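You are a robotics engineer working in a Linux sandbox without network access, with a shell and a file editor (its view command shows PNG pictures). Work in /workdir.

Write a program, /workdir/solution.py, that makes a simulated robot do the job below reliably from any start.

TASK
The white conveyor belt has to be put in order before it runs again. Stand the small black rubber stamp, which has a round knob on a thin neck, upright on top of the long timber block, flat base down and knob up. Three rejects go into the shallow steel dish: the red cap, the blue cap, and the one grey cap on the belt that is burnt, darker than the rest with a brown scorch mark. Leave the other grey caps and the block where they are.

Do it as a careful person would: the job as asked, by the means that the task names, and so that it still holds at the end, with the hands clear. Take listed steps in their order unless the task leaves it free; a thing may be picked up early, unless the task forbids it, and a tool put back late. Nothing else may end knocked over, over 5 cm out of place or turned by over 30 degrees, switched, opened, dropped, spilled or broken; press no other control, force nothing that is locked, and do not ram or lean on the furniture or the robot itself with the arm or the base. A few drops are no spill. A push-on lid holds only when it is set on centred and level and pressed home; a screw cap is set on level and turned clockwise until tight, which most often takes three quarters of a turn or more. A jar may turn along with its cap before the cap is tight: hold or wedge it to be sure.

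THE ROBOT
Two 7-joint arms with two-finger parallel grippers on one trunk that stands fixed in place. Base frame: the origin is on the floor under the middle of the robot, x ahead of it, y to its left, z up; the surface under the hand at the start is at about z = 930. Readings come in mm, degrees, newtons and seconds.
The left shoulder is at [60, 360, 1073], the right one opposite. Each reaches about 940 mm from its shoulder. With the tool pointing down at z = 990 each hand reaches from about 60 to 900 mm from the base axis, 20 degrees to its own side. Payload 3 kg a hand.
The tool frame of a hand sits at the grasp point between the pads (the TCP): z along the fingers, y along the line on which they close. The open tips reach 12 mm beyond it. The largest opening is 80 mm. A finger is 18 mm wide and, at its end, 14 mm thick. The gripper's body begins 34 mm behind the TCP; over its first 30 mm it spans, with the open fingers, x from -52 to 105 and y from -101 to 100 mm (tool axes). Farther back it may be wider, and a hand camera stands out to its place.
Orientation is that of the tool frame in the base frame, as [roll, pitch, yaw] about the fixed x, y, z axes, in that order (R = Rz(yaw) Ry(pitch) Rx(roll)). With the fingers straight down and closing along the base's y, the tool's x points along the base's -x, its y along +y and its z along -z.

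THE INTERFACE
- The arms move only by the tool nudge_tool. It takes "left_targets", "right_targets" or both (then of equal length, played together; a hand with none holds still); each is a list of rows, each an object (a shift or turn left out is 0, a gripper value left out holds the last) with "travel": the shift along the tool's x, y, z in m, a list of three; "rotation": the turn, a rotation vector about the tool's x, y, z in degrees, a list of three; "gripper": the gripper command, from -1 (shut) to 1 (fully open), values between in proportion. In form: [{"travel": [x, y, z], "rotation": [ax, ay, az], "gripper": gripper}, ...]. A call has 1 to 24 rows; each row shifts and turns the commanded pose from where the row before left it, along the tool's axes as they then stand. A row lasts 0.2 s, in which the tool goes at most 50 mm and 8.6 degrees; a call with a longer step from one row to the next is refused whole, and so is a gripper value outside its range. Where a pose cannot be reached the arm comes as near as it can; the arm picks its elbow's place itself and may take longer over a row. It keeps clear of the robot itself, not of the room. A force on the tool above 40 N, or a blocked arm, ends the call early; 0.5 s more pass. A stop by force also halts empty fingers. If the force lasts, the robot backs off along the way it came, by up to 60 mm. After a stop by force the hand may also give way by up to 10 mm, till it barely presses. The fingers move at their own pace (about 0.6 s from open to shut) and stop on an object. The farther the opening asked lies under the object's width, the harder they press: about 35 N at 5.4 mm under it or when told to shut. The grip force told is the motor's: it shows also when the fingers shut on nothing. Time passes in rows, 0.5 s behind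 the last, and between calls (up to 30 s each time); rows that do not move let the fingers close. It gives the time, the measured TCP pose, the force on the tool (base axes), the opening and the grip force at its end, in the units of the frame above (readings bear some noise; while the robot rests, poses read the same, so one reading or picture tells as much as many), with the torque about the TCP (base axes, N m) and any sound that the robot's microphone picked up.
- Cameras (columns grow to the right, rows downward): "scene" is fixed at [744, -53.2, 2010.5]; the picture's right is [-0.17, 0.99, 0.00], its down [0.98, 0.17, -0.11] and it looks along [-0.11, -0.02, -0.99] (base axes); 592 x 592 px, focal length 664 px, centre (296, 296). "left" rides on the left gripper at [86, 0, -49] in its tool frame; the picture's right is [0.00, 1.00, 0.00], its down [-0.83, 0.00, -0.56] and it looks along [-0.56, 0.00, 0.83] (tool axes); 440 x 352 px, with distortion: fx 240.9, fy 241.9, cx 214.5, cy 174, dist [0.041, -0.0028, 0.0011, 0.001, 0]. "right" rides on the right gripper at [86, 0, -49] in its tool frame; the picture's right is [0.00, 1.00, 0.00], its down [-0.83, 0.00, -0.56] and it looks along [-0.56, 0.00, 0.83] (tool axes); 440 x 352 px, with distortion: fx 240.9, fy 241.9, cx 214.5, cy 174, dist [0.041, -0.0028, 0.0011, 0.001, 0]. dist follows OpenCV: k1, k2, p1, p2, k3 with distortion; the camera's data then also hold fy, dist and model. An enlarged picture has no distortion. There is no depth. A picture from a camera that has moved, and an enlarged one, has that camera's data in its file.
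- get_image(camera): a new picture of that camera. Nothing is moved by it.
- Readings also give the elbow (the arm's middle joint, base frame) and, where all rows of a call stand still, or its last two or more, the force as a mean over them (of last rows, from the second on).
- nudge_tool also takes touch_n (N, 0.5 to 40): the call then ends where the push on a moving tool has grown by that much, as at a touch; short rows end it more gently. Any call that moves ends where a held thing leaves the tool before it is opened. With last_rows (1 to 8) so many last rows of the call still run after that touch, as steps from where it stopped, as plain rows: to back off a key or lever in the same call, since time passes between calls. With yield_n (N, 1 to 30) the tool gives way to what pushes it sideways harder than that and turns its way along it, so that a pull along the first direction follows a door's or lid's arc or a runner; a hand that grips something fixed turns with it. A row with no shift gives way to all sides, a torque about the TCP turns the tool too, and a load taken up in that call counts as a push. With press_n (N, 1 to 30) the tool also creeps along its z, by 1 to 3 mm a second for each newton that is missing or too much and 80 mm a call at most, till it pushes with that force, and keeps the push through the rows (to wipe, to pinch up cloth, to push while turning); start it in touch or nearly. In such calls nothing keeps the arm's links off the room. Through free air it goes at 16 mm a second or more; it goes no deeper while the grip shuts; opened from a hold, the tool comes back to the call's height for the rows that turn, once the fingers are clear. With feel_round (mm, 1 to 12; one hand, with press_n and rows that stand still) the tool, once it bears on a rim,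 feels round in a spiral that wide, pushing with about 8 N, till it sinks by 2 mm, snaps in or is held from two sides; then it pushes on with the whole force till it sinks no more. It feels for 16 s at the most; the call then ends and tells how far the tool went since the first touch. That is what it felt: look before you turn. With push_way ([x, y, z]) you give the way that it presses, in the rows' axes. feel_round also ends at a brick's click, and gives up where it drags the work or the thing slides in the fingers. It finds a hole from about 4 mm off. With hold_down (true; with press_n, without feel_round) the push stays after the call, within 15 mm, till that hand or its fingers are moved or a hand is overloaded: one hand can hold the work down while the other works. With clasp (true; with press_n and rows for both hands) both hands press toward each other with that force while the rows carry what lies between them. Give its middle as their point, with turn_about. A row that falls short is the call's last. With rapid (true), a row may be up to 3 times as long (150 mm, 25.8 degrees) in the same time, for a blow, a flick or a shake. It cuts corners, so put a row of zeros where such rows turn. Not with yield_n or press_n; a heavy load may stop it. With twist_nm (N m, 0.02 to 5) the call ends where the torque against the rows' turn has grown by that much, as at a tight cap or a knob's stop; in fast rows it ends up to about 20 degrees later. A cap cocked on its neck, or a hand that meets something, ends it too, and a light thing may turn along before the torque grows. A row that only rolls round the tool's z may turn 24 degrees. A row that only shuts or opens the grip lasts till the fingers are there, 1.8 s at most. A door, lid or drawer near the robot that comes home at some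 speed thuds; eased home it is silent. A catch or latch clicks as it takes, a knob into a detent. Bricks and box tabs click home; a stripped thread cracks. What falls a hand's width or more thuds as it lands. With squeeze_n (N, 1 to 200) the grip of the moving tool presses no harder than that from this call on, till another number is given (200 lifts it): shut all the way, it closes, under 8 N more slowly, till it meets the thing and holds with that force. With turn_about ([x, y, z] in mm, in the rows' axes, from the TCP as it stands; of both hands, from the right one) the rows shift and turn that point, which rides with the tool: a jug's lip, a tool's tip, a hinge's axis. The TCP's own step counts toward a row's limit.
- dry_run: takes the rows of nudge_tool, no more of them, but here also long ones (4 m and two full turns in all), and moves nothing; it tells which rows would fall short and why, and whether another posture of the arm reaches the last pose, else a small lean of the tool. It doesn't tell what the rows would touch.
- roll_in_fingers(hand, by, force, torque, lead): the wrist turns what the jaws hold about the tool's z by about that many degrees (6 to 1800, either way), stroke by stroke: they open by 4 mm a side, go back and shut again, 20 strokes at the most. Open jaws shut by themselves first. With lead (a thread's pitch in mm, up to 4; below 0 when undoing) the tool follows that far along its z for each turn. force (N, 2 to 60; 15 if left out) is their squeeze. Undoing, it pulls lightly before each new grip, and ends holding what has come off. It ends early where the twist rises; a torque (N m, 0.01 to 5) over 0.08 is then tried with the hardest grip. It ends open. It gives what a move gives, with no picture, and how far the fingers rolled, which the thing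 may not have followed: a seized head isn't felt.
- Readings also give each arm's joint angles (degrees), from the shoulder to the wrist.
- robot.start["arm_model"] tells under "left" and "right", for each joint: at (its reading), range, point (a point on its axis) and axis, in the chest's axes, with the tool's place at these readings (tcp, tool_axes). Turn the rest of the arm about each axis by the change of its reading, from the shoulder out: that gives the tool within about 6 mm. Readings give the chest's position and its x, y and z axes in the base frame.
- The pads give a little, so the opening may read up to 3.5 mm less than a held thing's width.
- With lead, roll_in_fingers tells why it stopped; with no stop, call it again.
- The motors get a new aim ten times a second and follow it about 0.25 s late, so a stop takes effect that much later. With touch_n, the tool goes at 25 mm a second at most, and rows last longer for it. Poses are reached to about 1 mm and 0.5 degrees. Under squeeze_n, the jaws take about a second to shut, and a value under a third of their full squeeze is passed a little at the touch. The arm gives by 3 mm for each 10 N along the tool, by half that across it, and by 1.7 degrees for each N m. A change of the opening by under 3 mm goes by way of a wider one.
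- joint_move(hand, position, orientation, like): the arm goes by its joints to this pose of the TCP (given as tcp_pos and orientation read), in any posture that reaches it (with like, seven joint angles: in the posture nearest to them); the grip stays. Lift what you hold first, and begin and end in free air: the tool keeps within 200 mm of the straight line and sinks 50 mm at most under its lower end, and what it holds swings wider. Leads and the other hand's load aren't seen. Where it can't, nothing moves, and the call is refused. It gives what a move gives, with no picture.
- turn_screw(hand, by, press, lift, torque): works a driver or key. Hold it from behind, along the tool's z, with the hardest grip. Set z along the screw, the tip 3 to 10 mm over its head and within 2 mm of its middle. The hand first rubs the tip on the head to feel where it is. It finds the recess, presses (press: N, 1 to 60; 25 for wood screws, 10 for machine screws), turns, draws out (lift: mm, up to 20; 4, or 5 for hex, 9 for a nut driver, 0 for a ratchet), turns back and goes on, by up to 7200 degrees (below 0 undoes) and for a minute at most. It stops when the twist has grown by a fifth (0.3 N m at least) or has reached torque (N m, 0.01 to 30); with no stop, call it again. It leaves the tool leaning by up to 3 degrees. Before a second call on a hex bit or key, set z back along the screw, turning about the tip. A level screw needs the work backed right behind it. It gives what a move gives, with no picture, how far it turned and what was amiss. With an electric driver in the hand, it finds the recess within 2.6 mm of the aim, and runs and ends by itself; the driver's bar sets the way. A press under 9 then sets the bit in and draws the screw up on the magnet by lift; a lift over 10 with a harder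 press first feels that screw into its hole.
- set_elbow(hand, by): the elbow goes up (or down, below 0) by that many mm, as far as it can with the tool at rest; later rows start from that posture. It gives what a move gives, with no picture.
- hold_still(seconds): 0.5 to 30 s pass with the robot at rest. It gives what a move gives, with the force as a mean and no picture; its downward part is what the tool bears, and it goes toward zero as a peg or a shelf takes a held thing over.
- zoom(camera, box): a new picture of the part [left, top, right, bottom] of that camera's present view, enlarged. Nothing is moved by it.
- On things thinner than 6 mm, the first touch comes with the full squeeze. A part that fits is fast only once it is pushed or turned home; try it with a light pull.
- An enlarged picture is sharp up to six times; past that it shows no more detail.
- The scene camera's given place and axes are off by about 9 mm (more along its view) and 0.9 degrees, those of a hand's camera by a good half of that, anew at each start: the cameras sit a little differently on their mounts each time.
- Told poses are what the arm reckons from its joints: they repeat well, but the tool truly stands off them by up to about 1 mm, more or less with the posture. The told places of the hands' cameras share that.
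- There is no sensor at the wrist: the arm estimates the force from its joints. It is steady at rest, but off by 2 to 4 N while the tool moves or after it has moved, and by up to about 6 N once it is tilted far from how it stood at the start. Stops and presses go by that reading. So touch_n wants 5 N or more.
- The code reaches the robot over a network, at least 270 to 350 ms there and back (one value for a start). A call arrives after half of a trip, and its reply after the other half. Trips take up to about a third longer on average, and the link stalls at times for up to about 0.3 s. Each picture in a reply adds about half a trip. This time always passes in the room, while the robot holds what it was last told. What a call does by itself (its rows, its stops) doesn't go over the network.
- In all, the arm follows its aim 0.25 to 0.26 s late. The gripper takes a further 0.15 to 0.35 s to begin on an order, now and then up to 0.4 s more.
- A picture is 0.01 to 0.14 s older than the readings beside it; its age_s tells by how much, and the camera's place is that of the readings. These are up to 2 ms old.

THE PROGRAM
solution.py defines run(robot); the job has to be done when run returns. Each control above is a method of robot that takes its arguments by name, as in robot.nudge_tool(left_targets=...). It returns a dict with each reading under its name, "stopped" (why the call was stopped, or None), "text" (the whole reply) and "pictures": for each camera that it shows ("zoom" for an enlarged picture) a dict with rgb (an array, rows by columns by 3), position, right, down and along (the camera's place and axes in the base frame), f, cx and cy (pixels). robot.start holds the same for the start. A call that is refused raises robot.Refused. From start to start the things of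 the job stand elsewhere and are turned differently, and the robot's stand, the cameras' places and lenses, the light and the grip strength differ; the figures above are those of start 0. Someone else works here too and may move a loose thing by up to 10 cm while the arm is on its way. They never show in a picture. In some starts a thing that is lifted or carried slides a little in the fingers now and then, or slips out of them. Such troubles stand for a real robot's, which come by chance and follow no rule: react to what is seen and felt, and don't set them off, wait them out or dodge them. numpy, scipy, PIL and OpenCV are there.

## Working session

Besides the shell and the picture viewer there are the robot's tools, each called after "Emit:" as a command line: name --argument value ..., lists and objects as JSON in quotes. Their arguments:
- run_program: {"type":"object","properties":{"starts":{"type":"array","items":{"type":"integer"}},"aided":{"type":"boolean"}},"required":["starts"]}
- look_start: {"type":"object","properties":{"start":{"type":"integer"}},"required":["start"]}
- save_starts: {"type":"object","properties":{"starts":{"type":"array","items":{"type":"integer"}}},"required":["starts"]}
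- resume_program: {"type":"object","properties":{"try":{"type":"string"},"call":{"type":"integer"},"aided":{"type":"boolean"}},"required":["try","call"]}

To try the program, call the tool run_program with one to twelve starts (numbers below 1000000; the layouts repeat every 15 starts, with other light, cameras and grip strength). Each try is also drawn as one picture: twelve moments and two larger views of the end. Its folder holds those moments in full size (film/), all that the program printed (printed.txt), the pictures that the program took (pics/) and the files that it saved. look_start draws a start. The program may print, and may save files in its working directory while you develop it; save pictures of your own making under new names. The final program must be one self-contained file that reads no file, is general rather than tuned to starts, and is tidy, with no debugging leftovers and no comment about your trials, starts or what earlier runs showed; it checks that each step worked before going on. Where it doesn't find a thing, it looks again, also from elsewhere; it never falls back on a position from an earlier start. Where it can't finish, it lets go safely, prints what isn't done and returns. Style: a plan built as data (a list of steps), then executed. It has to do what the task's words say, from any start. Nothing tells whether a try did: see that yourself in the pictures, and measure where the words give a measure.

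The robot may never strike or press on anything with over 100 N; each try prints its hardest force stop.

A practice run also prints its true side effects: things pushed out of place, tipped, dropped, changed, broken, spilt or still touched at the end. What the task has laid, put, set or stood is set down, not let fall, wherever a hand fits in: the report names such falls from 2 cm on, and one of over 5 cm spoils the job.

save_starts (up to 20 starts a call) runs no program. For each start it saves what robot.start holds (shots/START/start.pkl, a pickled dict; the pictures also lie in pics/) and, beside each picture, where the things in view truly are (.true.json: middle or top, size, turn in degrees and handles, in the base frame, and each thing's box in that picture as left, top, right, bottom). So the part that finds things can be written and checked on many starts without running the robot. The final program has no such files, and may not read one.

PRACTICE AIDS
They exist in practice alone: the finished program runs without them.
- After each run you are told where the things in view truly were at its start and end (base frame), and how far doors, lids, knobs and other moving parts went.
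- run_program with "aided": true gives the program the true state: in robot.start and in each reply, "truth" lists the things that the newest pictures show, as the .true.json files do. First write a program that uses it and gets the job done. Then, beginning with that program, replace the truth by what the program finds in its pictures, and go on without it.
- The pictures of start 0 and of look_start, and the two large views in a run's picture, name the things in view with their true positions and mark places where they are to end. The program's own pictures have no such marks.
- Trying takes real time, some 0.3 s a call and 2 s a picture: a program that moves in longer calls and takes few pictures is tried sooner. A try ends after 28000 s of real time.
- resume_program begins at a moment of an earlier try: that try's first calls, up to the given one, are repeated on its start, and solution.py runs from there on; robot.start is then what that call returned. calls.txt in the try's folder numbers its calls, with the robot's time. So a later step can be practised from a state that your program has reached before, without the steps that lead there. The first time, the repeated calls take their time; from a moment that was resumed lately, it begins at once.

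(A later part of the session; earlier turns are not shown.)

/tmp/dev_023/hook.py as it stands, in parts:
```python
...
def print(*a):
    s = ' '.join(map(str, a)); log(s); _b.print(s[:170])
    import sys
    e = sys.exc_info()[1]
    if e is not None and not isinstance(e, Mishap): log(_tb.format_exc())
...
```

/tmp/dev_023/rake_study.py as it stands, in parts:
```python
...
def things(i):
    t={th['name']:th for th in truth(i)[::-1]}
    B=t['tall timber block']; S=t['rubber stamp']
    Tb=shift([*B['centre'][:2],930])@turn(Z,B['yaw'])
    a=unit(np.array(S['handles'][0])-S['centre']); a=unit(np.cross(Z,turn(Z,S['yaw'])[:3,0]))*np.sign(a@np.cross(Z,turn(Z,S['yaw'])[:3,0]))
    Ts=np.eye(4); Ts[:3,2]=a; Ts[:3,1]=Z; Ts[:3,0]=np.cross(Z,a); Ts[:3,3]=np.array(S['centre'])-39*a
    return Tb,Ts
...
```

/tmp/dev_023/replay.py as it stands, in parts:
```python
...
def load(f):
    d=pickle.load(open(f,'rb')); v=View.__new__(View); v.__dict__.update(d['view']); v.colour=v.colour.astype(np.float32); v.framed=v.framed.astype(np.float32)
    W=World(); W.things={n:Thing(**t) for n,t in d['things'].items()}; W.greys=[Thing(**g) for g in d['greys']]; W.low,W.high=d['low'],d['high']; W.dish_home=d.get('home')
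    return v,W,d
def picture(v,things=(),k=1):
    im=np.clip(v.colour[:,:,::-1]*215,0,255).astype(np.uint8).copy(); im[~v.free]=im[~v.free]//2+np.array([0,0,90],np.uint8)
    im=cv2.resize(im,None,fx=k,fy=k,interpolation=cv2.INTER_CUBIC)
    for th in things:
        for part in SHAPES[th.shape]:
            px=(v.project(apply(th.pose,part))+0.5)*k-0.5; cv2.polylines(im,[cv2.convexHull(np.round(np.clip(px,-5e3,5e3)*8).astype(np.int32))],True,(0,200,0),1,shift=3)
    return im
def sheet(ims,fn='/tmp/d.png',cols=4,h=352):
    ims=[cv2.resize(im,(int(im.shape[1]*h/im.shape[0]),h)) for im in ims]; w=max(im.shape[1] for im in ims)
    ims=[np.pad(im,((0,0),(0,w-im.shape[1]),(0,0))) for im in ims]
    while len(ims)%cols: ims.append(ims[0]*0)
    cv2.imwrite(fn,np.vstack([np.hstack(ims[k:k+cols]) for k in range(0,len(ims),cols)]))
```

```bash
cd /workdir/dev; cat p3_vision.py
```

```text
from p2_world import *


# ---------------------------------------------------------------- seeing

MOUNT_DOUBT = {"scene": np.array([9, 9, 14, 0.9, 0.9, 0.9]), "left": np.array([5, 5, 5, 0.5, 0.5, 0.5]),
               "right": np.array([5, 5, 5, 0.5, 0.5, 0.5])}
LEAST_GREY, LEAST_DISH, LEAST_DISH_AGAIN = 0.45, 0.33, 0.16
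LEAST_QUALITY = {"block": 0.4, "stamp": 0.71, "cap": 0.5}
DARKNESSES = {"stamp": (1.0, 0.7, 0.48), "grey cap": (1.0, 0.8)}
BLOB_AREAS = {"block": (4000, 90000), "stamp": (900, 9000), "cap": (450, 3600)}


def sample(image, pixels):
    pixels = pixels.astype(np.float32)
    return cv2.remap(image, pixels[..., 0], pixels[..., 1], cv2.INTER_LINEAR)


def grown(mask, pixels):
    size = 2 * max(1, int(round(pixels))) + 1
    return cv2.dilate(mask.astype(np.uint8), cv2.getStructuringElement(cv2.MORPH_ELLIPSE, (size, size))) > 0


def summit(score):
    """The row and column of a map's highest point, finer than its grid."""
    patch = np.pad(score, 3)
    row, column = np.unravel_index(score.argmax(), score.shape)
    weight = np.maximum(patch[row:row + 7, column:column + 7] - 0.9 * score.max(), 0) + 1e-9
    return [row, column] + np.array([weight.sum(axis=1), weight.sum(axis=0)]) @ np.arange(-3, 4) / weight.sum()


def hull_distance(corner_points, points):
    """Signed distance of plane points from the convex hull of the corner points."""
    hull = corner_points[cv2.convexHull(corner_points.astype(np.float32), returnPoints=False)[:, 0]]
    edges = np.roll(hull, -1, axis=0) - hull
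    normals = np.column_stack([edges[:, 1], -edges[:, 0]]) / (np.linalg.norm(edges, axis=1, keepdims=True) + 1e-12)
    return (points @ normals.T - (hull * normals).sum(1)).max(axis=1)


class View:
    """One picture, free of distortion and balanced to the belt's white, with its camera."""

    def __init__(self, camera, picture, mount, robot_balls, finger_parts):
        self.camera = camera
        self.robot_balls, self.finger_parts = robot_balls, finger_parts
        self.told = shift(picture["position"])
        axes = np.column_stack([picture["right"], picture["down"], picture["along"]])
        self.told[:3, :3] = Rotation.from_matrix(axes).as_matrix()
        self.focal = np.array([picture["f"], picture.get("fy", picture["f"])], float)
        self.centre = np.array([picture["cx"], picture["cy"]]) - 0.5
        self.rgb = np.asarray(picture["rgb"], np.float32)
        self.framed = np.ones(self.rgb.shape[:2], np.float32)
        if picture.get("dist") is not None:
            lens = np.array([[self.focal[0], 0, self.centre[0]], [0, self.focal[1], self.centre[1]], [0, 0, 1]])
            self.rgb, self.framed = (cv2.undistort(image, lens, np.array(picture["dist"], float))
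                                     for image in (self.rgb, self.framed))
        self.framed[[0, -1]] = self.framed[:, [0, -1]] = 0
        self.set_mount(mount)
        self.mask_robot()
        self.balance()

    def set_mount(self, mount):
        error = shift(mount[:3])
        error[:3, :3] = Rotation.from_rotvec(mount[3:], degrees=True).as_matrix()
        self.pose = self.told @ error
        self.eye = self.pose[:3, 3]

    def local(self, points):
        return (points - self.eye) @ self.pose[:3, :3]

    def project(self, points):
        local = self.local(points)
        return local[..., :2] / np.maximum(local[..., 2:], 5.0) * self.focal + self.centre

    def scale(self, point):
        """Pixels for each mm at this point."""
        return self.focal[0] / max(self.local(point)[2], 20.0)

    def ground(self, pixels, z):
        """Where the pixels' rays meet the level z."""
        flat = (np.asarray(pixels, float) - self.centre) / self.focal
        rays = np.concatenate([flat, np.ones(flat.shape[:-1] + (1,))], axis=-1) @ self.pose[:3, :3].T
        return self.eye + rays * (z - self.eye[2]) / np.minimum(rays[..., 2:], -1e-3)

    def paint(self, parts):
        mask = np.zeros(self.framed.shape, np.uint8)
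        for part in parts:
            pixels = np.clip(self.project(part), -5000, 5000)
            cv2.fillConvexPoly(mask, cv2.convexHull(np.round(pixels * 8).astype(np.int32)), 1, shift=3)
        return mask > 0

    def silhouette(self, thing):
        return self.paint([apply(thing.pose, part) for part in SHAPES[thing.shape]])

    def mask_robot(self):
        covered = (self.paint(self.finger_parts) | (self.framed < 0.99)).astype(np.uint8)
        local = self.local(self.robot_balls[:, :3])
        ahead = local[:, 2] > self.robot_balls[:, 3] + 40
        radii = (self.robot_balls[ahead, 3] + 10) * self.focal[0] / local[ahead, 2]
        for pixel, radius in zip(self.project(self.robot_balls[ahead, :3]), radii):
            if np.abs(pixel).max() < 20000:
                cv2.circle(covered, (int(pixel[0]), int(pixel[1])), int(radius), 1, -1)
        self.free = covered == 0

    def balance(self):
        rows, columns = np.nonzero(self.free[::3, ::3])
        pixels = np.column_stack([columns, rows]) * 3
        places = self.ground(pixels, BELT_Z)
        ahead = (np.abs(places[:, 0] - 820) < 330) & (np.abs(places[:, 1] + 80) < 480)
        colours = self.rgb[::3, ::3][rows, columns]
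        colours = colours[ahead] if ahead.sum() > 300 else colours
        pale = colours[colours.min(axis=1) >= np.percentile(colours.min(axis=1), 60)] if len(colours) else [[255] * 3]
        white = np.maximum(np.median(pale, axis=0), 20).astype(np.float32)
        self.colour = cv2.GaussianBlur(self.rgb, (0, 0), 0.6) / white

    def cue(self, name, darkness=1.0):
        """The pixels that may belong to a kind of thing, and a map that rises across its edge."""
        red, green, blue = np.moveaxis(self.colour, 2, 0)
        light, chroma = self.colour.mean(axis=2), np.ptp(self.colour, axis=2)
        reddish = (red - np.maximum(green, blue)) / (red + 0.15)
        if name == "red cap":
            return reddish > 0.33, red - green
        if name == "blue cap":
            return (blue - red) / (blue + 0.15) > 0.3, blue - red
        if name == "block":
            warm = (red - blue) / (red + blue + 0.1)
            return (warm > 0.15) & (warm < 0.6) & (reddish < 0.3), red - blue
        if name == "stamp":
            return (self.colour.max(axis=2) < 0.36 * darkness) & (chroma < 0.1), -self.colour.max(axis=2)
        return (light < 0.6 * darkness) & (chroma < 0.16), -light

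    def sees(self, points, world=None):
        """Which of the points lie in plain view; given the world, those behind its block do not."""
        free = sample(self.free.astype(np.float32), self.project(points)[None])[0] > 0.99
        free &= self.local(points)[:, 2] > 20
        return free if world is None else free & ~world.hidden(points, self.eye)

    def blobs(self, name, z, last):
        """Patches of the right colour, and of the right size at the level z.

        A dark thing may merge with its shadow, so it is cut out at several shades, and round its last known place.
        """
        masks = [self.cue(name, darkness)[0] for darkness in DARKNESSES.get(name, [1.0])]
        if last and name in DARKNESSES and self.sees(last.place[None])[0]:
            masks += [mask & grown(self.silhouette(last), 3 * self.scale(last.place)) for mask in masks[:2]]
        least, most = BLOB_AREAS[shape_of(name)]
        for mask in masks:
            mask = cv2.morphologyEx((mask & self.free).astype(np.uint8), cv2.MORPH_CLOSE, np.ones((3, 3), np.uint8))
            for contour in cv2.findContours(mask, cv2.RETR_EXTERNAL, cv2.CHAIN_APPROX_NONE)[0]:
                if len(contour) < 14:
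                    continue
                blob = cv2.drawContours(np.zeros_like(mask), [contour], 0, 1, -1) > 0
                middle = np.argwhere(blob).mean(axis=0)[::-1]
                place = self.ground(middle, z)
                if least < blob.sum() * unit(self.local(place))[2] / self.scale(place) ** 2 < most:
                    yield blob, middle

    def crossings(self, mask, steps, z, cover):
        """Short lines of pixels that run outward across a mask's border, without those where something covers it."""
        contour = np.vstack(cv2.findContours(mask.astype(np.uint8), cv2.RETR_EXTERNAL, cv2.CHAIN_APPROX_NONE)[0])
        contour = contour[np.linspace(0, len(contour) - 1, min(len(contour), 120)).astype(int)].astype(float)
        soft = cv2.GaussianBlur(mask.astype(np.float32), (0, 0), 1.5)
        outward = -np.dstack([sample(cv2.Sobel(soft, -1, *way), contour) for way in ((1, 0), (0, 1))])
        lines = contour + steps[:, None] * outward / (np.linalg.norm(outward, axis=2, keepdims=True) + 1e-6)
        return lines[self.sees(self.ground(lines[:, -1], z), cover)]

    def outline(self, name, lines):
        """The rays of the points at which lines of pixels leave a thing."""
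        fall = np.maximum(-np.diff(sample(self.cue(name)[1], lines), axis=1), 0)[..., None] ** 3 + 1e-12
        edge = (fall * (lines[:, 1:] + lines[:, :-1]) / 2).sum(axis=1) / fall.sum(axis=1)
        return (edge - self.centre) / self.focal

    def misfit(self, shape, pose, outline):
        """How far the edge points lie outside the shape's silhouette, in mm."""
        parts = [self.local(apply(pose, part)) for part in SHAPES[shape]]
        flat = [part[:, :2] / np.maximum(part[:, 2:], 5.0) for part in parts]
        return np.min([hull_distance(part, outline) for part in flat], axis=0) * parts[0][:, 2].mean()

    def fit(self, shape, outline, pose_of, guesses, rounds=25):
        """The pose, among those that pose_of makes from numbers, whose silhouette suits the outline."""
        def errors(numbers):
            return self.misfit(shape, pose_of(numbers), outline)

        guesses = sorted(guesses, key=lambda numbers: np.abs(errors(numbers)).mean())[:3]
        rough = [least_squares(errors, guess, loss="soft_l1", f_scale=3, max_nfev=rounds) for guess in guesses]
        best = min(rough, key=lambda result: result.cost)
        return pose_of(least_squares(errors, best.x, loss="cauchy", max_nfev=rounds).x)

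    def rate(self, name, thing, blob, cover):
        """How well a fitted thing explains a blob, from 0 to 1."""
        points, scale = apply(thing.pose, np.vstack(SHAPES[thing.shape])), self.scale(thing.place)
        model, margin = self.silhouette(thing), max(2 * scale, 2.0)
        if not (model & blob).any():
            return 0.0
        lines = self.crossings(model, np.array([-margin, margin + 1]), points[:, 2].mean(), cover)
        if len(lines) < 12:
            return 0.0
        crisp = (np.diff(sample(self.cue(name)[1], lines), axis=1) < -0.07).mean()
        snug = (np.abs(self.misfit(thing.shape, thing.pose, thing.outline)) < max(1.5, 0.8 / scale)).mean()
        filled = (model & self.free & grown(blob, margin)).sum() / (model & self.free).sum()
        spilt = (blob & ~grown(model, margin)).sum() / blob.sum()
        shown = self.sees(points, cover).mean()
        return float(filled * (1 - spilt) * (0.3 + 0.7 * crisp) * (0.5 + 0.5 * snug) * min(1.0, 0.15 + shown))

    def find(self, name, world):
        """All things of this kind that the picture shows on the belt, the likeliest first."""
        shape, block = shape_of(name), world.things.get("block")
        cover = None if name == "block" or block is None else world
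        tall = {"block": 60.0, "stamp": 18.0, "cap": 11.0}[shape]
        turns = {"block": np.arange(0, 180, 20), "stamp": np.arange(0, 360, 20), "cap": [0]}[shape]
        found = []
        for blob, middle in self.blobs(name, BELT_Z + tall, world.things.get(name)):
            levels = [BELT_Z]
            if cover and block.distance(self.ground(middle, BLOCK_TOP + tall)) < 50:
                levels.append(BLOCK_TOP)
            if shape == "cap" and world.in_dish(self.ground(middle, DISH_FLOOR + tall)):
                levels = [DISH_FLOOR]
            for level, (rest, resting) in product(levels, RESTS[shape].items()):
                place = self.ground(middle, level + tall + 12 * (rest == "standing"))
                lines = self.crossings(blob, np.linspace(-2.0, 3.5, 12), level + tall, cover)
                if len(lines) < 12 or not world.on_belt(place, -20) or unit(self.eye - place)[2] < 0.25:
                    continue
                outline = self.outline(name, lines)
                pose = self.fit(shape, outline, lambda v: shift([v[0], v[1], level]) @ turn(Z, sum(v[2:])) @ resting,
                                [np.r_[place[:2], angle][:2 if shape == "cap" else 3] for angle in turns])
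                thing = Thing(shape, pose, rest, level, outline=outline)
                foot = apply(pose @ np.linalg.inv(resting), Z[None])[0]
                if not cover or (block.distance(foot) < 3) == (level == BLOCK_TOP):
                    thing.quality = self.rate(name, thing, blob, cover)
                    found.append(thing)
        distinct = []
        for thing in sorted(found, key=lambda thing: -thing.quality):
            if thing.quality > LEAST_QUALITY[shape] and all(apart(thing, other) > 25 for other in distinct):
                distinct.append(thing)
        return distinct

    def from_above(self, image, low, high, z, step):
        """The image as if seen from straight above at the level z; rows run along x, columns along y."""
        xs, ys = np.arange(low[0], high[0], step), np.arange(low[1], high[1], step)
        points = np.column_stack(grid(xs, ys, [z])).reshape(len(xs), len(ys), 3)
        pixels = self.project(points)
        seen = (sample(self.free.astype(np.float32), pixels) > 0.99) & (self.local(points)[..., 2] > 20)
        return sample(image, pixels), seen

    def circle_scores(self, light, low, high, z, radius, step):
        """For each centre, how much of a circle at the level z is darker inside than outside, from -1 to 1."""
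        light, seen = self.from_above(light, low, high, z, step)
        light = cv2.GaussianBlur(light, (0, 0), 0.8)
        slope = cv2.Sobel(light, -1, 0, 1) + 1j * cv2.Sobel(light, -1, 1, 0)
        edges = slope / np.sqrt(np.abs(slope) ** 2 + 0.25 ** 2) * ~grown(~seen, 2)
        offsets = np.arange(-45, 46) * step
        spot = offsets[:, None] + 1j * offsets[None] + 1e-9
        circle = np.exp(-0.5 * ((np.abs(spot) - radius) / (0.75 * step)) ** 2)
        kernel = circle / circle.sum() * spot / np.abs(spot)
        return sum(cv2.filter2D(part(edges).astype(np.float32), -1, part(kernel).astype(np.float32))
                   for part in (np.real, np.imag))

    def find_dish(self, world, step=2.0):
        """The dish, known by the dark wall between the circles of its rim and its floor; its turn cannot be seen."""
        light, low = self.colour.mean(axis=2), world.low - 60
        score = (self.circle_scores(light, low, world.high, BELT_Z + DISH_HEIGHT - 1, DISH_RADIUS, step)
                 - self.circle_scores(light, low, world.high, DISH_FLOOR, DISH_FLOOR_RADIUS, step)) / 2
        score *= world.on_belt(low + step * np.dstack(np.indices(score.shape)), 30)
        last = world.things.get("dish")
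        pose = shift([*(low + step * summit(score)), BELT_Z]) @ turn(Z, twist(last.pose) if last else 0.0)
        dish = Thing("dish", pose, quality=float(score.max()))
        return [dish] if dish.quality > (LEAST_DISH_AGAIN if last and apart(last, dish) < 6 else LEAST_DISH) else []

    def find_grey_in_dish(self, world):
        """A grey cap on the dish's shiny floor, known by the dark circles of its flange and its mouth."""
        light, middle = np.log(self.colour.mean(axis=2) + 0.05), world.things["dish"].place[:2]
        low, high = middle - 75, middle + 74.5
        score = (self.circle_scores(light, low, high, DISH_FLOOR + 6, CAP_RADIUS, 1.0)
                 + self.circle_scores(light, low, high, DISH_FLOOR + CAP_HEIGHT - 1, CAP_MOUTH, 1.0)) / 2
        coloured = (self.cue("red cap")[0] | self.cue("blue cap")[0]).astype(np.float32)
        score[cv2.blur(self.from_above(coloured, low, high, DISH_FLOOR + 12, 1.0)[0], (25, 25)) > 0.4] = 0
        score[np.hypot(*np.mgrid[-75:75, -75:75]) > DISH_FLOOR_RADIUS - 12] = 0
        cap = Thing("cap", shift([*(low + summit(score)), DISH_FLOOR]) @ RESTS["cap"]["flat"], floor=DISH_FLOOR,
                    quality=float(score.max()))
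        return [cap] if cap.quality > LEAST_GREY else []

    def belies(self, block):
        """Whether the picture shows that the block no longer stands in this place."""
        scale = self.scale(block.place)
        model, wood = self.silhouette(block), self.cue("block")[0]
        bare = model & ~grown(wood, 5 * scale)
        strayed = wood & grown(model, 60 * scale) & ~grown(model, 5 * scale)
        return ((bare | strayed) & self.free).sum() / scale ** 2 > 600

    def shade(self, cap):
        return self.colour[self.silhouette(cap)].mean()

    def scorch(self, cap):
        """The brown area on a cap, in square mm."""
        red, green, blue = np.moveaxis(self.colour, 2, 0)
        brown = (red - green > 0.035 + 0.12 * red) & (red - blue > 0.05 + 0.2 * red) & (red < 0.6) & (green > 0.4 * red)
        return (brown & self.silhouette(cap) & self.free).sum() / self.scale(cap.place) ** 2


def calibrate(sightings, things, mounts):
    """Fit the cameras' mounts and the things' places to all sightings at once."""
    names, cameras = sorted(things), sorted(mounts)
    doubt = np.concatenate([MOUNT_DOUBT[camera] for camera in cameras] + [[60.0, 60.0, 20.0]] * len(names))
    first = 6 * len(cameras)

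    def unpack(numbers):
        values = numbers * doubt
        moves = values[first:].reshape(-1, 3)
        poses = {name: shift(things[name].place + [dx, dy, 0]) @ turn(Z, angle)
                 @ shift(-things[name].place) @ things[name].pose for name, (dx, dy, angle) in zip(names, moves)}
        return dict(zip(cameras, values[:first].reshape(-1, 6))), poses

    def errors(numbers, softness):
        fitted, poses = unpack(numbers)
        parts = [numbers]
        for view, name, thing in sightings:
            view.set_mount(fitted[view.camera])
            off = view.misfit(thing.shape, poses[name], thing.outline)
            weight = np.sqrt((24 if name == "block" else 8) / len(off))
            parts.append(weight * np.sign(off) * softness * np.sqrt(np.log1p((off / softness) ** 2)))
        return np.concatenate(parts)

    numbers = np.r_[np.concatenate([mounts[camera] for camera in cameras]), np.zeros(len(doubt) - first)] / doubt
    for softness in (12.0, 3.0, 1.0):
        numbers = least_squares(errors, numbers, args=(softness,), max_nfev=8).x
    errors(numbers, 1.0)
    return unpack(numbers)


def belt_edges(views, world, step=3.0):
    """The belt's extent: walking out from the things, where the plain white ends."""
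    low, high = np.array([200.0, -1000.0]), np.array([1500.0, 800.0])
    things = list(world.things.values()) + world.greys
    white = seen = 0.0
    for view in views:
        plain = (view.colour.mean(axis=2) > 0.62) & (np.ptp(view.colour, axis=2) < 0.12)
        bare = ~grown(np.any([view.silhouette(thing) for thing in things], axis=0), 6)
        maps, visible = view.from_above(np.dstack([plain & bare, bare]).astype(np.float32), low, high, BELT_Z, step)
        white, seen = white + maps[..., 0] * visible, seen + maps[..., 1] * visible
    start = ((np.mean([thing.place[:2] for thing in things], axis=0) - low) / step).astype(int)
    edges = np.empty((2, 2))
    for axis, half in ((0, 160), (1, 90)):
        band = np.arange(max(start[1 - axis] - half, 0), min(start[1 - axis] + half, seen.shape[1 - axis]))
        count = seen.take(band, 1 - axis).sum(axis=1 - axis)
        share = white.take(band, 1 - axis).sum(axis=1 - axis) / np.maximum(count, 1)
        ends = np.flatnonzero((share < 0.25) & (count > 25))
        before, after = ends[ends < start[axis]], ends[ends > start[axis]]
        edges[:, axis] = before.max(initial=0), after.min(initial=len(share))
    return low + step * edges[0], low + step * edges[1]


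def grey_caps(views, world):
    """The grey caps on the belt that two pictures agree on or one shows well, the darkest first."""
    found = [(cap, view) for view in views for cap in view.find("grey cap", world)
             if world.on_belt(cap.place, 25) and cap.floor == BELT_Z
             and all(thing.distance(cap.place[None])[0] > 12 for thing in world.things.values())]
    found.sort(key=lambda pair: pair[0].quality * unit(pair[0].place - pair[1].eye)[2])
    caps = []
    while found:
        alike = [np.linalg.norm(cap.place - found[0][0].place) < 25 for cap, _ in found]
        group = [pair for pair, same in zip(found, alike) if same]
        found = [pair for pair, same in zip(found, alike) if not same]
        if sum(cap.quality for cap, _ in group) > 0.85:
            caps.append((np.median([view.shade(cap) for cap, view in group]), group[0][0]))
    return [cap for _, cap in sorted(caps, key=lambda pair: pair[0])]
```

View /workdir/runs/023_start40/film.png

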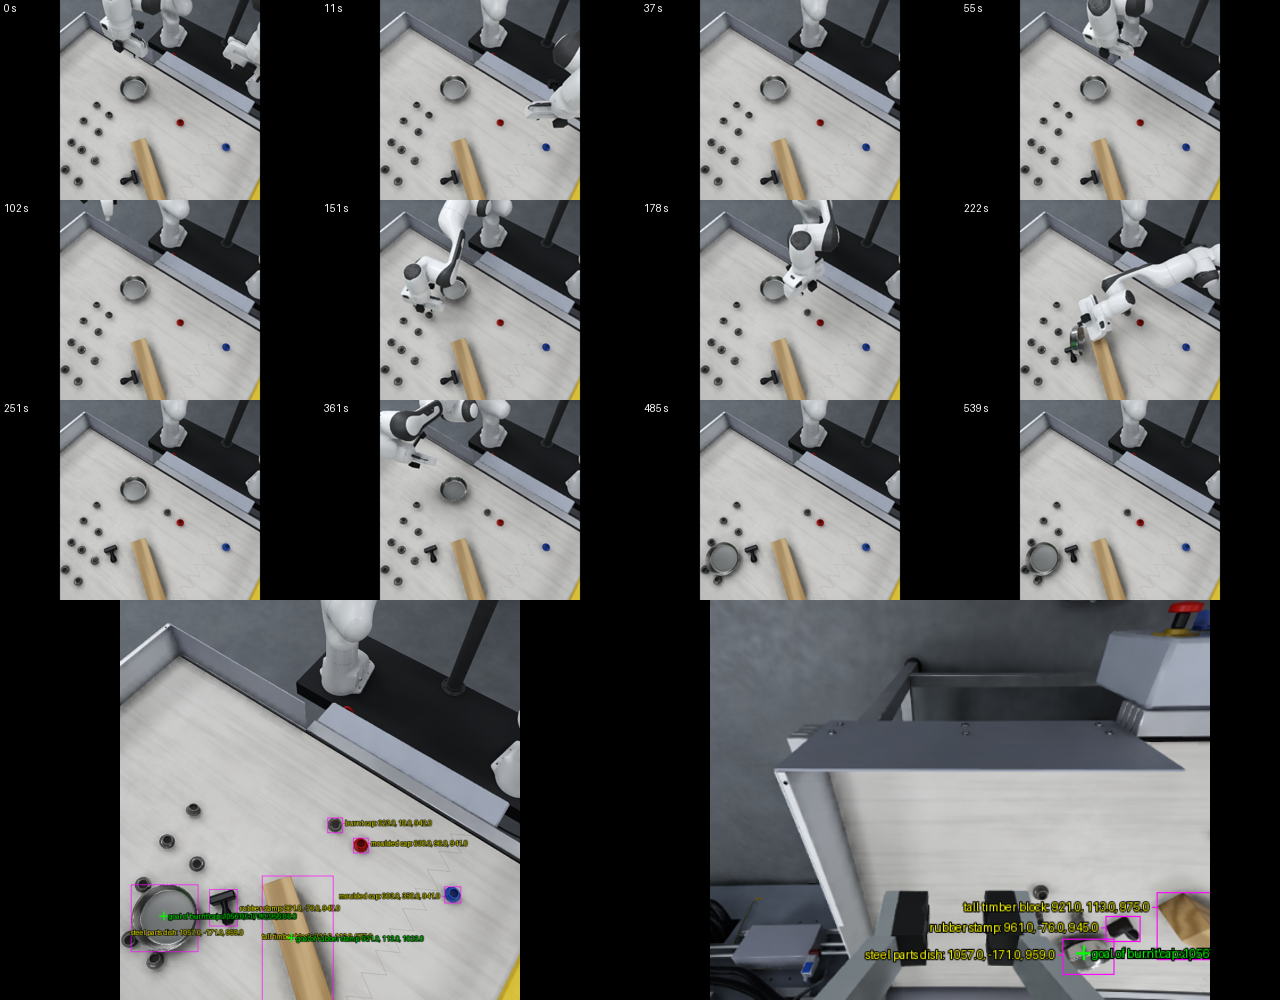

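```bash
cd /workdir/dev; cat > /tmp/tr.py <<'E'
import pickle,sys,numpy as np
np.set_printoptions(precision=1,suppress=True,linewidth=220)
tr=pickle.load(open('/workdir/runs/%s/trace.pkl'%sys.argv[1],'rb'))
h=sys.argv[2];a,b=int(sys.argv[3]),int(sys.argv[4])
for n,name,r in tr:
    if a<=n<=b:
        print(n,name[:5],np.array(r[h+'_tcp_pos']),np.array(r[h+'_orientation']),'w',r[h+'_width'],'F',np.array(r[h+'_contact_force']),'J',np.array(r[h+'_joint angles']).round(), 'elb',np.array(r[h+'_elbow']).round(), r['stopped'])
E
./py /tmp/tr.py 023_start40 right 94 156; cat top.py | head -60; cat replay.py
```

```text
94 nudge [ 330.8 -539.4 1319.5] [ 179.9   -0.1 -179.9] w 48.2 F [-0.3 -1.   1.8] J [-33. -37.  -0. 116.  -0. 101. -33.] elb [ -45. -292. 1375.] None
95 nudge [ 330.8 -539.4 1319.5] [ 179.9   -0.1 -179.9] w 48.2 F [-0.6  0.7  2.6] J [-33. -37.  -0. 116.  -0. 101. -33.] elb [ -45. -292. 1375.] None
96 joint [ 330.5 -539.3 1319.6] [ 179.9   -0.1 -179.9] w 48.2 F [0.5 0.2 2.5] J [-33. -37.  -0. 116.  -0. 101. -33.] elb [ -45. -292. 1375.] None
97 joint [ 330.6 -539.3 1319.6] [ 179.9   -0.1 -179.9] w 48.2 F [0.2 2.6 2. ] J [-33. -37.  -0. 116.  -0. 101. -33.] elb [ -45. -292. 1375.] None
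99 nudge [ 330.  -539.9 1319.6] [ 179.9   -0.1 -179.9] w 30.2 F [-1.2  0.9  0.4] J [-33. -37.  -0. 116.  -0. 101. -34.] elb [ -45. -292. 1375.] None
100 joint [ 544.6 -436.9 1293.7] [ 175.6  -18.2 -174.7] w 30.2 F [-1.  -0.6  1.5] J [-24.   4.  16.  78.  -1. 117. -13.] elb [ 163. -381. 1382.] None
101 joint [ 639.6 -321.6 1182.8] [ 159.4  -34.3 -165.9] w 30.2 F [0.1 0.2 0. ] J [-15.  40.  26.  46.   3. 132.   5.] elb [ 320. -392. 1268.] None
102 nudge [ 652.3 -321.  1182.1] [ 159.4  -34.2 -166. ] w 30.2 F [-1.6  1.2 -3.2] J [-10.  51.  26.  26.   1. 140.   6.] elb [ 354. -374. 1215.] None
103 nudge [ 652.4 -321.  1182.2] [ 159.4  -34.1 -166. ] w 30.2 F [-1.7 -1.1 -1.1] J [-10.  51.  26.  26.   1. 140.   6.] elb [ 354. -374. 1215.] None
110 nudge [ 647.6 -321.2 1182.8] [ 159.3  -34.3 -166. ] w 30.2 F [-0.7  0.8 -2.1] J [-14.  45.  29.  38.   0. 135.   6.] elb [ 336. -387. 1245.] None
111 joint [ 640.3 -321.4 1182.6] [ 159.1  -34.  -165.2] w 30.2 F [-0.4  1.8 -0.8] J [-16.  40.  30.  46.   1. 132.   5.] elb [ 321. -395. 1267.] None
112 nudge [ 652.4 -319.4 1181.9] [ 159.4  -34.  -165.5] w 30.2 F [-0.4  0.  -0.6] J [-10.  51.  28.  26.  -1. 140.   6.] elb [ 354. -373. 1215.] None
113 nudge [ 652.3 -319.6 1181.9] [ 159.4  -34.  -165.5] w 30.2 F [ 0.8 -0.5 -0.1] J [-10.  51.  28.  26.  -1. 140.   6.] elb [ 354. -373. 1215.] None
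120 nudge [ 646.6 -320.2 1183.4] [ 159.4  -34.1 -165.4] w 30.2 F [-0.5  0.7 -2.9] J [-14.  44.  28.  39.   1. 135.   6.] elb [ 334. -387. 1249.] None
121 joint [ 653.9 -320.1 1183.1] [ 159.8  -33.3 -165.8] w 30.2 F [-1.4 -0.1  0.1] J [-11.  50.  28.  29.  -0. 138.   6.] elb [ 350. -376. 1223.] None
122 nudge [ 654.1 -319.9 1182.8] [ 159.7  -33.3 -165.7] w 30.2 F [0.  1.  0.5] J [-10.  50.  27.  29.  -0. 138.   6.] elb [ 350. -376. 1222.] None
123 nudge [ 679.2 -317.7 1126.3] [ 159.4  -32.9 -165.2] w 30.2 F [-1.7 -0.1  0.3] J [ -9.  52.  23.  32.   0. 132.   3.] elb [ 358. -376. 1205.] None
124 nudge [ 679.9 -317.9 1127. ] [ 159.5  -32.8 -165.3] w 50.0 F [ 0.7 -0.3  1. ] J [ -9.  53.  23.  31.   0. 133.   3.] elb [ 359. -375. 1204.] None
125 nudge [ 679.6 -318.1 1129.3] [ 159.5  -32.7 -165.3] w 50.0 F [-0.1 -0.2 -1.1] J [ -9.  54.  24.  28.  -0. 134.   3.] elb [ 362. -372. 1196.] None
126 nudge [ 679.8 -319.1 1129. ] [ 159.5  -32.6 -165.3] w 30.2 F [-0.4 -0.3 -1.1] J [ -9.  54.  24.  27.  -0. 134.   3.] elb [ 363. -372. 1195.] None
133 nudge [ 655.1 -320.3 1183.4] [ 159.6  -32.7 -165.4] w 30.2 F [-0.8  0.7 -1.1] J [-10.  48.  24.  31.   2. 137.   4.] elb [ 346. -377. 1230.] None
134 joint [ 656.7 -323.4 1181.5] [ 159.4  -34.  -169.4] w 30.2 F [-0.2 -0.3 -1.5] J [-11.  49.  24.  30.   4. 137.   9.] elb [ 348. -382. 1225.] None
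135 nudge [ 657.1 -325.4 1182.4] [ 159.4  -33.8 -169.3] w 30.2 F [0.3 0.4 0. ] J [-10.  50.  22.  27.   5. 139.   8.] elb [ 353. -379. 1216.] None
136 nudge [ 657.  -325.3 1182.5] [ 159.4  -33.8 -169.3] w 30.2 F [ 0.2 -0.4  1.5] J [-10.  50.  22.  27.   5. 139.   8.] elb [ 353. -379. 1216.] None
137 nudge [ 657.  -325.3 1182.5] [ 159.4  -33.8 -169.3] w 30.2 F [-1.5 -1.7 -2.9] J [-10.  50.  22.  27.   5. 139.   8.] elb [ 353. -379. 1216.] None
139 nudge [ 700.4 -322.4 1074. ] [ 159.3  -33.8 -170.1] w 30.2 F [-1.2  0.4  0.1] J [ -8.  60.  20.  25.   2. 130.   6.] elb [ 374. -375. 1162.] None
141 nudge [ 643.1 -302.2  985. ] [ 159.1  -34.4 -169.8] w 30.2 F [-3.3 -0.4 -0.5] J [-16.  37.  22.  80.   5. 100.   1.] elb [ 310. -401. 1279.] None
142 nudge [ 625.3 -293.1  963.3] [ 159.3  -33.8 -170. ] w 30.2 F [-1.6  1.3  0.5] J [-17.  34.  22.  88.   6.  94.   1.] elb [ 300. -399. 1291.] None
143 nudge [ 625.2 -290.8  965.2] [ 158.3  -33.2 -168.8] w 2.9 F [-2.8  4.   3.4] J [-17.  34.  22.  88.   6.  94.  -0.] elb [ 299. -399. 1292.] None
144 nudge [ 625.7 -296.   991. ] [ 160.3  -34.4 -171.2] w 2.5 F [-0.4  1.9 -4.2] J [-16.  33.  22.  86.   6.  98.   2.] elb [ 294. -397. 1297.] None
146 nudge [ 625.5 -295.6 1016.3] [ 160.6  -34.7 -171.3] w 2.5 F [-2.5  0.9 -4.2] J [-16.  32.  22.  84.   7. 101.   3.] elb [ 290. -395. 1302.] None
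147 nudge [ 744.2 -210.6 1081.8] [-132.8   49.2 -145.2] w 2.5 F [-0.7 -1.   0.8] J [  7.  14.   9. 112. -98.  33.  82.] elb [ 211. -329. 1361.] None
148 nudge [ 956.8 -187.9 1082. ] [-133.3   48.8 -145.9] w 2.5 F [-0.1 -1.9  0.5] J [  7.  58.  13.  47. -75.  38.  45.] elb [ 366. -301. 1172.] None
149 nudge [ 956.  -188.6 1043.4] [-134.5   46.1 -146.2] w 2.5 F [-0.1 -1.8  0.4] J [  7.  60.  13.  47. -75.  37.  44.] elb [ 369. -301. 1159.] None
150 nudge [ 919.8 -192.6 1043.8] [-134.4   45.9 -146.6] w 0.0 F [-1.3 -2.2  1.5] J [  6.  49.  13.  65. -82.  36.  55.] elb [ 348. -313. 1219.] stopped in row 9 (right hand): the held thing left the tool; the commanded pose is now the measured one
151 nudge [ 919.3 -191.9 1044. ] [-134.4   45.9 -146.5] w 20.2 F [-1.5 -0.7  3.3] J [  6.  49.  13.  65. -82.  36.  55.] elb [ 348. -313. 1220.] None
152 nudge [ 895.  -182.4 1058.7] [-134.3   45.9 -146.5] w 20.2 F [-0.6 -0.3  2.3] J [  6.  43.  12.  73. -83.  36.  58.] elb [ 331. -312. 1250.] None
153 nudge [ 862.  -169.5 1076.9] [-134.3   45.9 -146.5] w 20.2 F [-0.1  0.1  2.8] J [  7.  36.  12.  81. -84.  37.  61.] elb [ 306. -311. 1282.] None
155 nudge [ 758.2 -114.2 1112.5] [-179.8   20.9 -179.8] w 20.2 F [0.1 1.6 3.4] J [ -6.  27.  34.  86. -28.  54.  35.] elb [ 267. -337. 1325.] None
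from replay import *
def top(W,extra=(),k=1.2,lo=(560,-330),hi=(1100,420)):
    im=np.full((int((hi[0]-lo[0])*k),int((hi[1]-lo[1])*k),3),245,np.uint8)
    px=lambda p:np.round((p[...,[1,0]]-[lo[1],lo[0]])*k*8).astype(np.int32)
    col={'block':(90,160,210),'stamp':(20,20,20),'dish':(170,170,170),'red cap':(0,0,220),'blue cap':(220,60,0),'burnt cap':(30,60,100)}
    for n,t in list(W.things.items())+[('g',g) for g in W.greys]:
        for part in SHAPES[t.shape]: cv2.fillConvexPoly(im,cv2.convexHull(px(apply(t.pose,part))),col.get(n,(130,130,130)),cv2.LINE_AA,3)
    for shape,pose,c in extra:
        for part in SHAPES[shape]: cv2.polylines(im,[cv2.convexHull(px(apply(pose,part)))],True,c,1,cv2.LINE_AA,3)
    return im
import sys; sys.path.insert(0,'/workdir/dev')
import pickle,glob,time
from p7_job import *
np.set_printoptions(precision=1,suppress=True,linewidth=200)
def load(f):
    d=pickle.load(open(f,'rb')); v=View.__new__(View); v.__dict__.update(d['view']); v.colour=v.colour.astype(np.float32); v.framed=v.framed.astype(np.float32)
    W=World(); W.things={n:Thing(**t) for n,t in d['things'].items()}; W.greys=[Thing(**g) for g in d['greys']]; W.low,W.high=d['low'],d['high']; W.dish_home=d.get('home')
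    return v,W,d
def picture(v,things=(),k=1):
    im=np.clip(v.colour[:,:,::-1]*215,0,255).astype(np.uint8).copy(); im[~v.free]=im[~v.free]//2+np.array([0,0,90],np.uint8)
    im=cv2.resize(im,None,fx=k,fy=k,interpolation=cv2.INTER_CUBIC)
    for th in things:
        for part in SHAPES[th.shape]:
            px=(v.project(apply(th.pose,part))+0.5)*k-0.5; cv2.polylines(im,[cv2.convexHull(np.round(np.clip(px,-5e3,5e3)*8).astype(np.int32))],True,(0,200,0),1,shift=3)
    return im
def sheet(ims,fn='/tmp/d.png',cols=4,h=352):
    ims=[cv2.resize(im,(int(im.shape[1]*h/im.shape[0]),h)) for im in ims]; w=max(im.shape[1] for im in ims)
    ims=[np.pad(im,((0,0),(0,w-im.shape[1]),(0,0))) for im in ims]
    while len(ims)%cols: ims.append(ims[0]*0)
    cv2.imwrite(fn,np.vstack([np.hstack(ims[k:k+cols]) for k in range(0,len(ims),cols)]))
```

```bash
cd /workdir/runs; for s in 31 35 43 46 50 80 85; do echo "== $s"; grep -v "spot\|stroke\|held\|let go" 023_start$s/log.txt | cut -c1-150 | awk '{k=$0; sub(/^[0-9]+: /,"",k); if (k!=p) print; p=k}' | head -42; done
```

```text
== 31
48: take red cap right belt 1.4
66: take dish left home 3.2
82:   rake {'touch_n': 12} False [1.4 0.3] [2.8, 0.6, -1.2]
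85:   rake {'touch_n': 25} False [2.4 1.2] [3.3, 3.1, 4.6]
92:   rake {'touch_n': 12.0} False [3.9 0.7] [-1.5, 5.8, 3.9]
100: take stamp right belt 5.5
120: take stamp left block 0.7
136:   FLEW with stamp
149: take red cap right dish 0.7
172: take blue cap right dish 0.7
198: take burnt cap right dish 3.2
228: All done.
228: real 808 s
== 35
48: take dish left home 5.6
61:   rake {'touch_n': 12} False [0.7 0.5] [-0.8, 0.0, -1.5]
64:   rake {'touch_n': 25} False [4.7 0.3] [-0.5, 0.3, 0.2]
70:   rake {'touch_n': 12.0} False [0.7 0.1] [0.0, 0.6, -1.6]
78: take stamp right belt 2.6
95: take stamp left block 0.4
112:   FLEW with stamp
123: take red cap right dish 0.7
140: Trying to put the red cap into the dish: the dish is not seen where it was
164: take red cap right dish 0.7
189: take blue cap right dish 0.7
210: take burnt cap right dish 0.9
239: All done.
239: real 803 s
== 43
47: take dish left home 0.6
63:   rake {'touch_n': 12} False [0.5 0.6] [0.2, 1.9, -5.9]
65:   rake {'touch_n': 25} False [3.3 0.4] [-2.7, -2.8, -2.6]
71:   FLEW with dish
72:   rake {'touch_n': 12.0} False [1.3 0.1] [2.4, -1.5, 0.9]
86: take dish left home 5.3
107:   FLEW with dish
109:   rake {'touch_n': 12} False [1.  0.3] [0.6, -0.8, -5.3]
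110:   rake {'touch_n': 25} False [1.3 0. ] [1.0, -0.5, -5.8]
136: take dish left home 0.6
155:   rake {'touch_n': 12} False [0.6 0.4] [2.1, 0.8, -1.8]
156:   rake {'touch_n': 25} False [0.7 0.1] [1.1, 0.3, -4.0]
164:   rake {'touch_n': 12.0} False [2.1 0.7] [-1.3, 0.9, 6.3]
177: take stamp left belt 1.0
199: take stamp left block 1.0
216:   FLEW with stamp
224: take red cap left dish 0.5
247: take blue cap left dish 1.5
261: Trying to put the blue cap into the dish: the dish is not seen where it was
287: take blue cap left dish 1.3
300: Trying to put the blue cap into the dish: the dish is not seen where it was
326: take blue cap left dish 1.3
339: Trying to put the blue cap into the dish: the dish is not seen where it was
365: take blue cap left dish 1.3
378: Trying to put the blue cap into the dish: the dish is not seen where it was
404: take blue cap left dish 1.3
417: Trying to put the blue cap into the dish: the dish is not seen where it was
443: take blue cap left dish 1.3
456: Trying to put the blue cap into the dish: the dish is not seen where it was
480: take blue cap left dish 1.3
493: Trying to put the blue cap into the dish: the dish is not seen where it was
519: take blue cap left dish 1.3
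532: Trying to put the blue cap into the dish: the dish is not seen where it was
558: take blue cap left dish 1.3
571: Trying to put the blue cap into the dish: the dish is not seen where it was
597: take blue cap left dish 1.3
610: Trying to put the blue cap into the dish: the dish is not seen where it was
636: take blue cap left dish 1.3
649: Trying to put the blue cap into the dish: the dish is not seen where it was
675: take blue cap left dish 1.3
688: Trying to put the blue cap into the dish: the dish is not seen where it was
714: take blue cap left dish 1.3
== 46
47: take red cap right belt 1.4
65: take dish left home 3.9
80: Trying to stand the stamp on the block: the dish has slipped out of the fingers
92: take dish left home 2.2
108:   rake {'touch_n': 12} False [2.2 0.7] [5.0, 0.1, 0.6]
111:   rake {'touch_n': 25} False [3.4 0.8] [4.1, -0.7, -2.4]
117:   rake {'touch_n': 12.0} False [1.1 0.4] [2.6, 0.4, -2.5]
125: take dish right home 2.7
128:    [refused] joint_move it found no way there; nothing moved
131: Trying to stand the stamp on the block: the right hand cannot go on: its aim is out of reach
133: take dish right home 2.5
145:   rake {'touch_n': 12} False [2.6 0.4] [0.5, 1.3, 3.5]
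147:   rake {'touch_n': 25} False [2.3 0.7] [5.4, 2.7, 3.9]
154:   rake {'touch_n': 12.0} True [12.   0.3] [2.2, -0.7, -0.9]
163: take dish left home 1.7
176:   rake {'touch_n': 12} False [0.8 0.4] [1.2, -0.8, -3.3]
178:   rake {'touch_n': 25} False [2. 0.] [2.8, 1.3, -2.8]
186:   rake {'touch_n': 12.0} False [0.6 0.1] [-0.8, -1.3, -0.4]
194: take stamp left belt 5.4
214: take stamp left block 0.4
226:   FLEW with stamp
227: Trying to stand the stamp on the block: the block is not seen where it was
231:   FLEW with stamp
248: take stamp left block 0.6
263:   FLEW with stamp
275: take dish right home 0.0
289:   rake {'touch_n': 12.0} False [0.8 0.2] [1.2, -0.4, -0.3]
294: take red cap right dish 0.6
315: take blue cap right dish 0.7
338: take burnt cap right dish 2.5
369: All done.
369: real 1426 s
== 50
48: take dish left home 5.1
61:   rake {'touch_n': 12} False [0.2 0.3] [1.6, -1.4, -0.9]
64:   rake {'touch_n': 25} False [4.6 0.4] [0.8, 3.0, 0.2]
70:   rake {'touch_n': 12.0} False [1.  0.2] [0.3, -0.2, -3.3]
78: take stamp right belt 2.3
95: take stamp left block 0.4
104: take stamp left block 0.3
112: Trying to stand the stamp on the block: the stamp has slipped out of the fingers
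119: take stamp left block 0.3
132:   FLEW with stamp
143: take red cap right dish 0.6
166: take blue cap right dish 0.7
187: take burnt cap right dish 0.9
216: All done.
216: real 849 s
== 80
46: take dish left home 5.1
57: Trying to stand the stamp on the block: the dish has slipped out of the fingers
67: take dish left home 6.3
91: take dish right belt 1.1
98: Trying to stand the stamp on the block: the fingers shut to 0 mm on the dish
104: take dish right belt 1.4
117:   rake {'touch_n': 12.0} False [0.4 0.1] [-0.7, 1.2, -1.2]
122: take dish left home 1.4
141:   rake {'touch_n': 12} False [3.9 0.9] [3.2, 3.0, 2.1]
144:   rake {'touch_n': 25} False [2.  0.6] [2.0, 0.4, -1.9]
152:   rake {'touch_n': 12.0} False [2.5 0.7] [2.0, 0.7, 3.2]
161: take stamp right belt 1.9
178: take stamp left block 0.4
195:   FLEW with stamp
206: take dish right home 0.2
220:   rake {'touch_n': 12.0} False [0.9 0.4] [-2.8, 3.5, -1.6]
225: take red cap right dish 0.7
247: take blue cap right dish 0.9
268: take burnt cap right dish 0.9
297: All done.
297: real 1139 s
== 85
48: take burnt cap right belt 0.4
65: take dish left home 4.9
81:   rake {'touch_n': 12} False [1.1 0.2] [3.4, -1.2, -4.2]
84:   rake {'touch_n': 25} False [3.3 0.7] [4.1, 2.9, -1.2]
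89: Trying to stand the stamp on the block: the dish has slipped out of the fingers
100: take stamp right belt 6.3
119: take stamp left block 2.2
136:   FLEW with stamp
154: take red cap right dish 0.6
176: take blue cap left dish 1.8
201: take burnt cap right dish 0.7
234: All done.
234: real 808 s
```

```bash
cd /workdir/dev; ./py - <<'E'
import pickle,numpy as np
tr=pickle.load(open('/workdir/runs/023_start40/trace.pkl','rb'))
for n,name,r in tr:
    if r['stopped']: print(n,name,r['stopped'][:150], r['left_contact_force'], r['right_contact_force'])
E
cat /workdir/runs/023_start40/printed.txt | tail -5
```

```text
55 nudge_tool stopped in row 1 (right hand): the force on the tool passed its limit at 40 N (the readings are from after the stop); the commanded pose is now the me [-0.4, 0.2, -1.0] [0.1, 0.7, 3.6]
61 nudge_tool stopped in row 5 (right hand): the force on the tool changed by as much as was asked; the commanded pose now lies on the row's line, as far along as t [-0.8, -1.0, -0.7] [-1.2, 0.9, 3.3]
91 nudge_tool stopped in row 9 (left hand): the force on the tool changed by as much as was asked; the commanded pose now lies on the row's line, as far along as th [-0.9, 2.1, -0.9] [-1.0, 1.2, 1.3]
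150 nudge_tool stopped in row 9 (right hand): the held thing left the tool; the commanded pose is now the measured one [0.4, 0.5, -0.5] [-1.3, -2.2, 1.5]
Trying to put the burnt cap into the dish: no hand can take hold of the burnt cap and bring it where it has to go
Trying to put the burnt cap into the dish: no hand can take hold of the burnt cap and bring it where it has to go
Trying to put the burnt cap into the dish: no hand can take hold of the burnt cap and bring it where it has to go
Trying to put the burnt cap into the dish: no hand can take hold of the burnt cap and bring it where it has to go
Not done: stand the stamp on the block; leave the dish in its place; put the red cap into the dish; put the blue cap into the dish; put the burnt cap into the dish
```

```bash
cd /workdir/runs; sed -n '/^224: take red/,/^300:/p' 023_start43/log.txt | cut -c1-140; tail -12 023_start43/log.txt | cut -c1-140; sed -n '/^123: take red/,/^189:/p' 023_start35/log.txt | cut -c1-140; ls 023_start43 | grep view | tr '\n' ' ' | cut -c1-700
```

```text
224: take red cap left dish 0.5
231:   spot red cap left [655 -59 941] flat 1.00
235:   held 38.5
240:   spot dish left [ 496 -173  930] flat 0.67 yaw -0
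243:   let go red cap [ 0.4 -0.3 -0.6] 38.2
247:   spot red cap left [ 527 -173  956] flat 1.00
247: take blue cap left dish 1.5
252:   spot blue cap left [601 198 941] flat 1.00
256:   held 39.2
260:   spot dish left -
261:   spot dish scene -
261: Trying to put the blue cap into the dish: the dish is not seen where it was
266:   let go blue cap [-0.2  0.1  0.1] 39.2
279:   spot dish left [ 497 -173  930] flat 0.77 yaw -0
287:   spot blue cap left [569  51 941] flat 1.00
287: take blue cap left dish 1.3
291:   spot blue cap left [570  52 941] flat 1.00
295:   held 39.2
299:   spot dish left -
300:   spot dish scene -
893:   spot stamp scene [ 784   71 1020] stan 1.00
894:   spot red cap scene [ 525 -175  956] flat 1.00
895:   spot blue cap scene [568  50 941] flat 1.00
896:   spot burnt cap scene [ 478 -138  956] flat 0.75
896: take blue cap right dish 1.4
901:   spot blue cap right [569  51 941] flat 1.00
905:   held 40.0
909:   spot dish right [ 497 -173  930] flat 0.77 yaw -0
912:   let go blue cap [-0.3  0.5 -0.5] 38.2
916:   spot blue cap right [ 481 -200  956] flat 1.00
919: All done.
919: real 2485 s
123: take red cap right dish 0.7
130:   spot red cap right [611 -88 941] flat 1.00
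134:   held 39.1
139:   spot dish right -
140:   spot dish scene -
140: Trying to put the red cap into the dish: the dish is not seen where it was
146:   let go red cap [ 0.4 -0.2 -0.2] 38.9
157:   spot dish right [ 598 -372  930] flat 0.81 yaw 0
164:   spot red cap left [570 -51 941] flat 1.00
164: take red cap right dish 0.7
173:   spot red cap right [570 -51 941] flat 1.00
177:   held 38.6
182:   spot dish right [ 598 -372  930] flat 0.81 yaw 0
185:   let go red cap [-0.2  0.3 -0.9] 38.6
189:   spot red cap right [ 581 -346  956] flat 1.00
view005.pkl view009.pkl view012.pkl view015.pkl view018.pkl view021.pkl view029.pkl view032.pkl view035.pkl view038.pkl view041.pkl view046.pkl view047.pkl view053.pkl view081.pkl view086.pkl view092.pkl view132.pkl view136.pkl view144.pkl view172.pkl view177.pkl view184.pkl view199.pkl view207.pkl view217.pkl view224.pkl view231.pkl view240.pkl view247.pkl view252.pkl view260.pkl view261.pkl view279.pkl view287.pkl view291.pkl view299.pkl view300.pkl view318.pkl view326.pkl view330.pkl view338.pkl view339.pkl view357.pkl view365.pkl view369.pkl view377.pkl view378.pkl view396.pkl view404.pkl view408.pkl view416.pkl view417.pkl view435.pkl view443.pkl view447.pkl view455.pkl view456.pkl view
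```

```bash
cd /workdir/dev; cat > /tmp/a.py <<'E'
from replay import *
ims=[]
for f in ['023_start43/view240','023_start43/view260','023_start43/view261','023_start43/view299','023_start35/view139','023_start35/view140','023_start35/view182','023_start43/view909']:
    v,W,d=load('/workdir/runs/%s.pkl'%f)
    ims.append(picture(v,[W.things['dish']]))
sheet(ims)
E
./py /tmp/a.py; cat py
```

```text
#!/bin/bash
PYTHONPATH=/workdir/dev:$PYTHONPATH exec python3 "$@"
```

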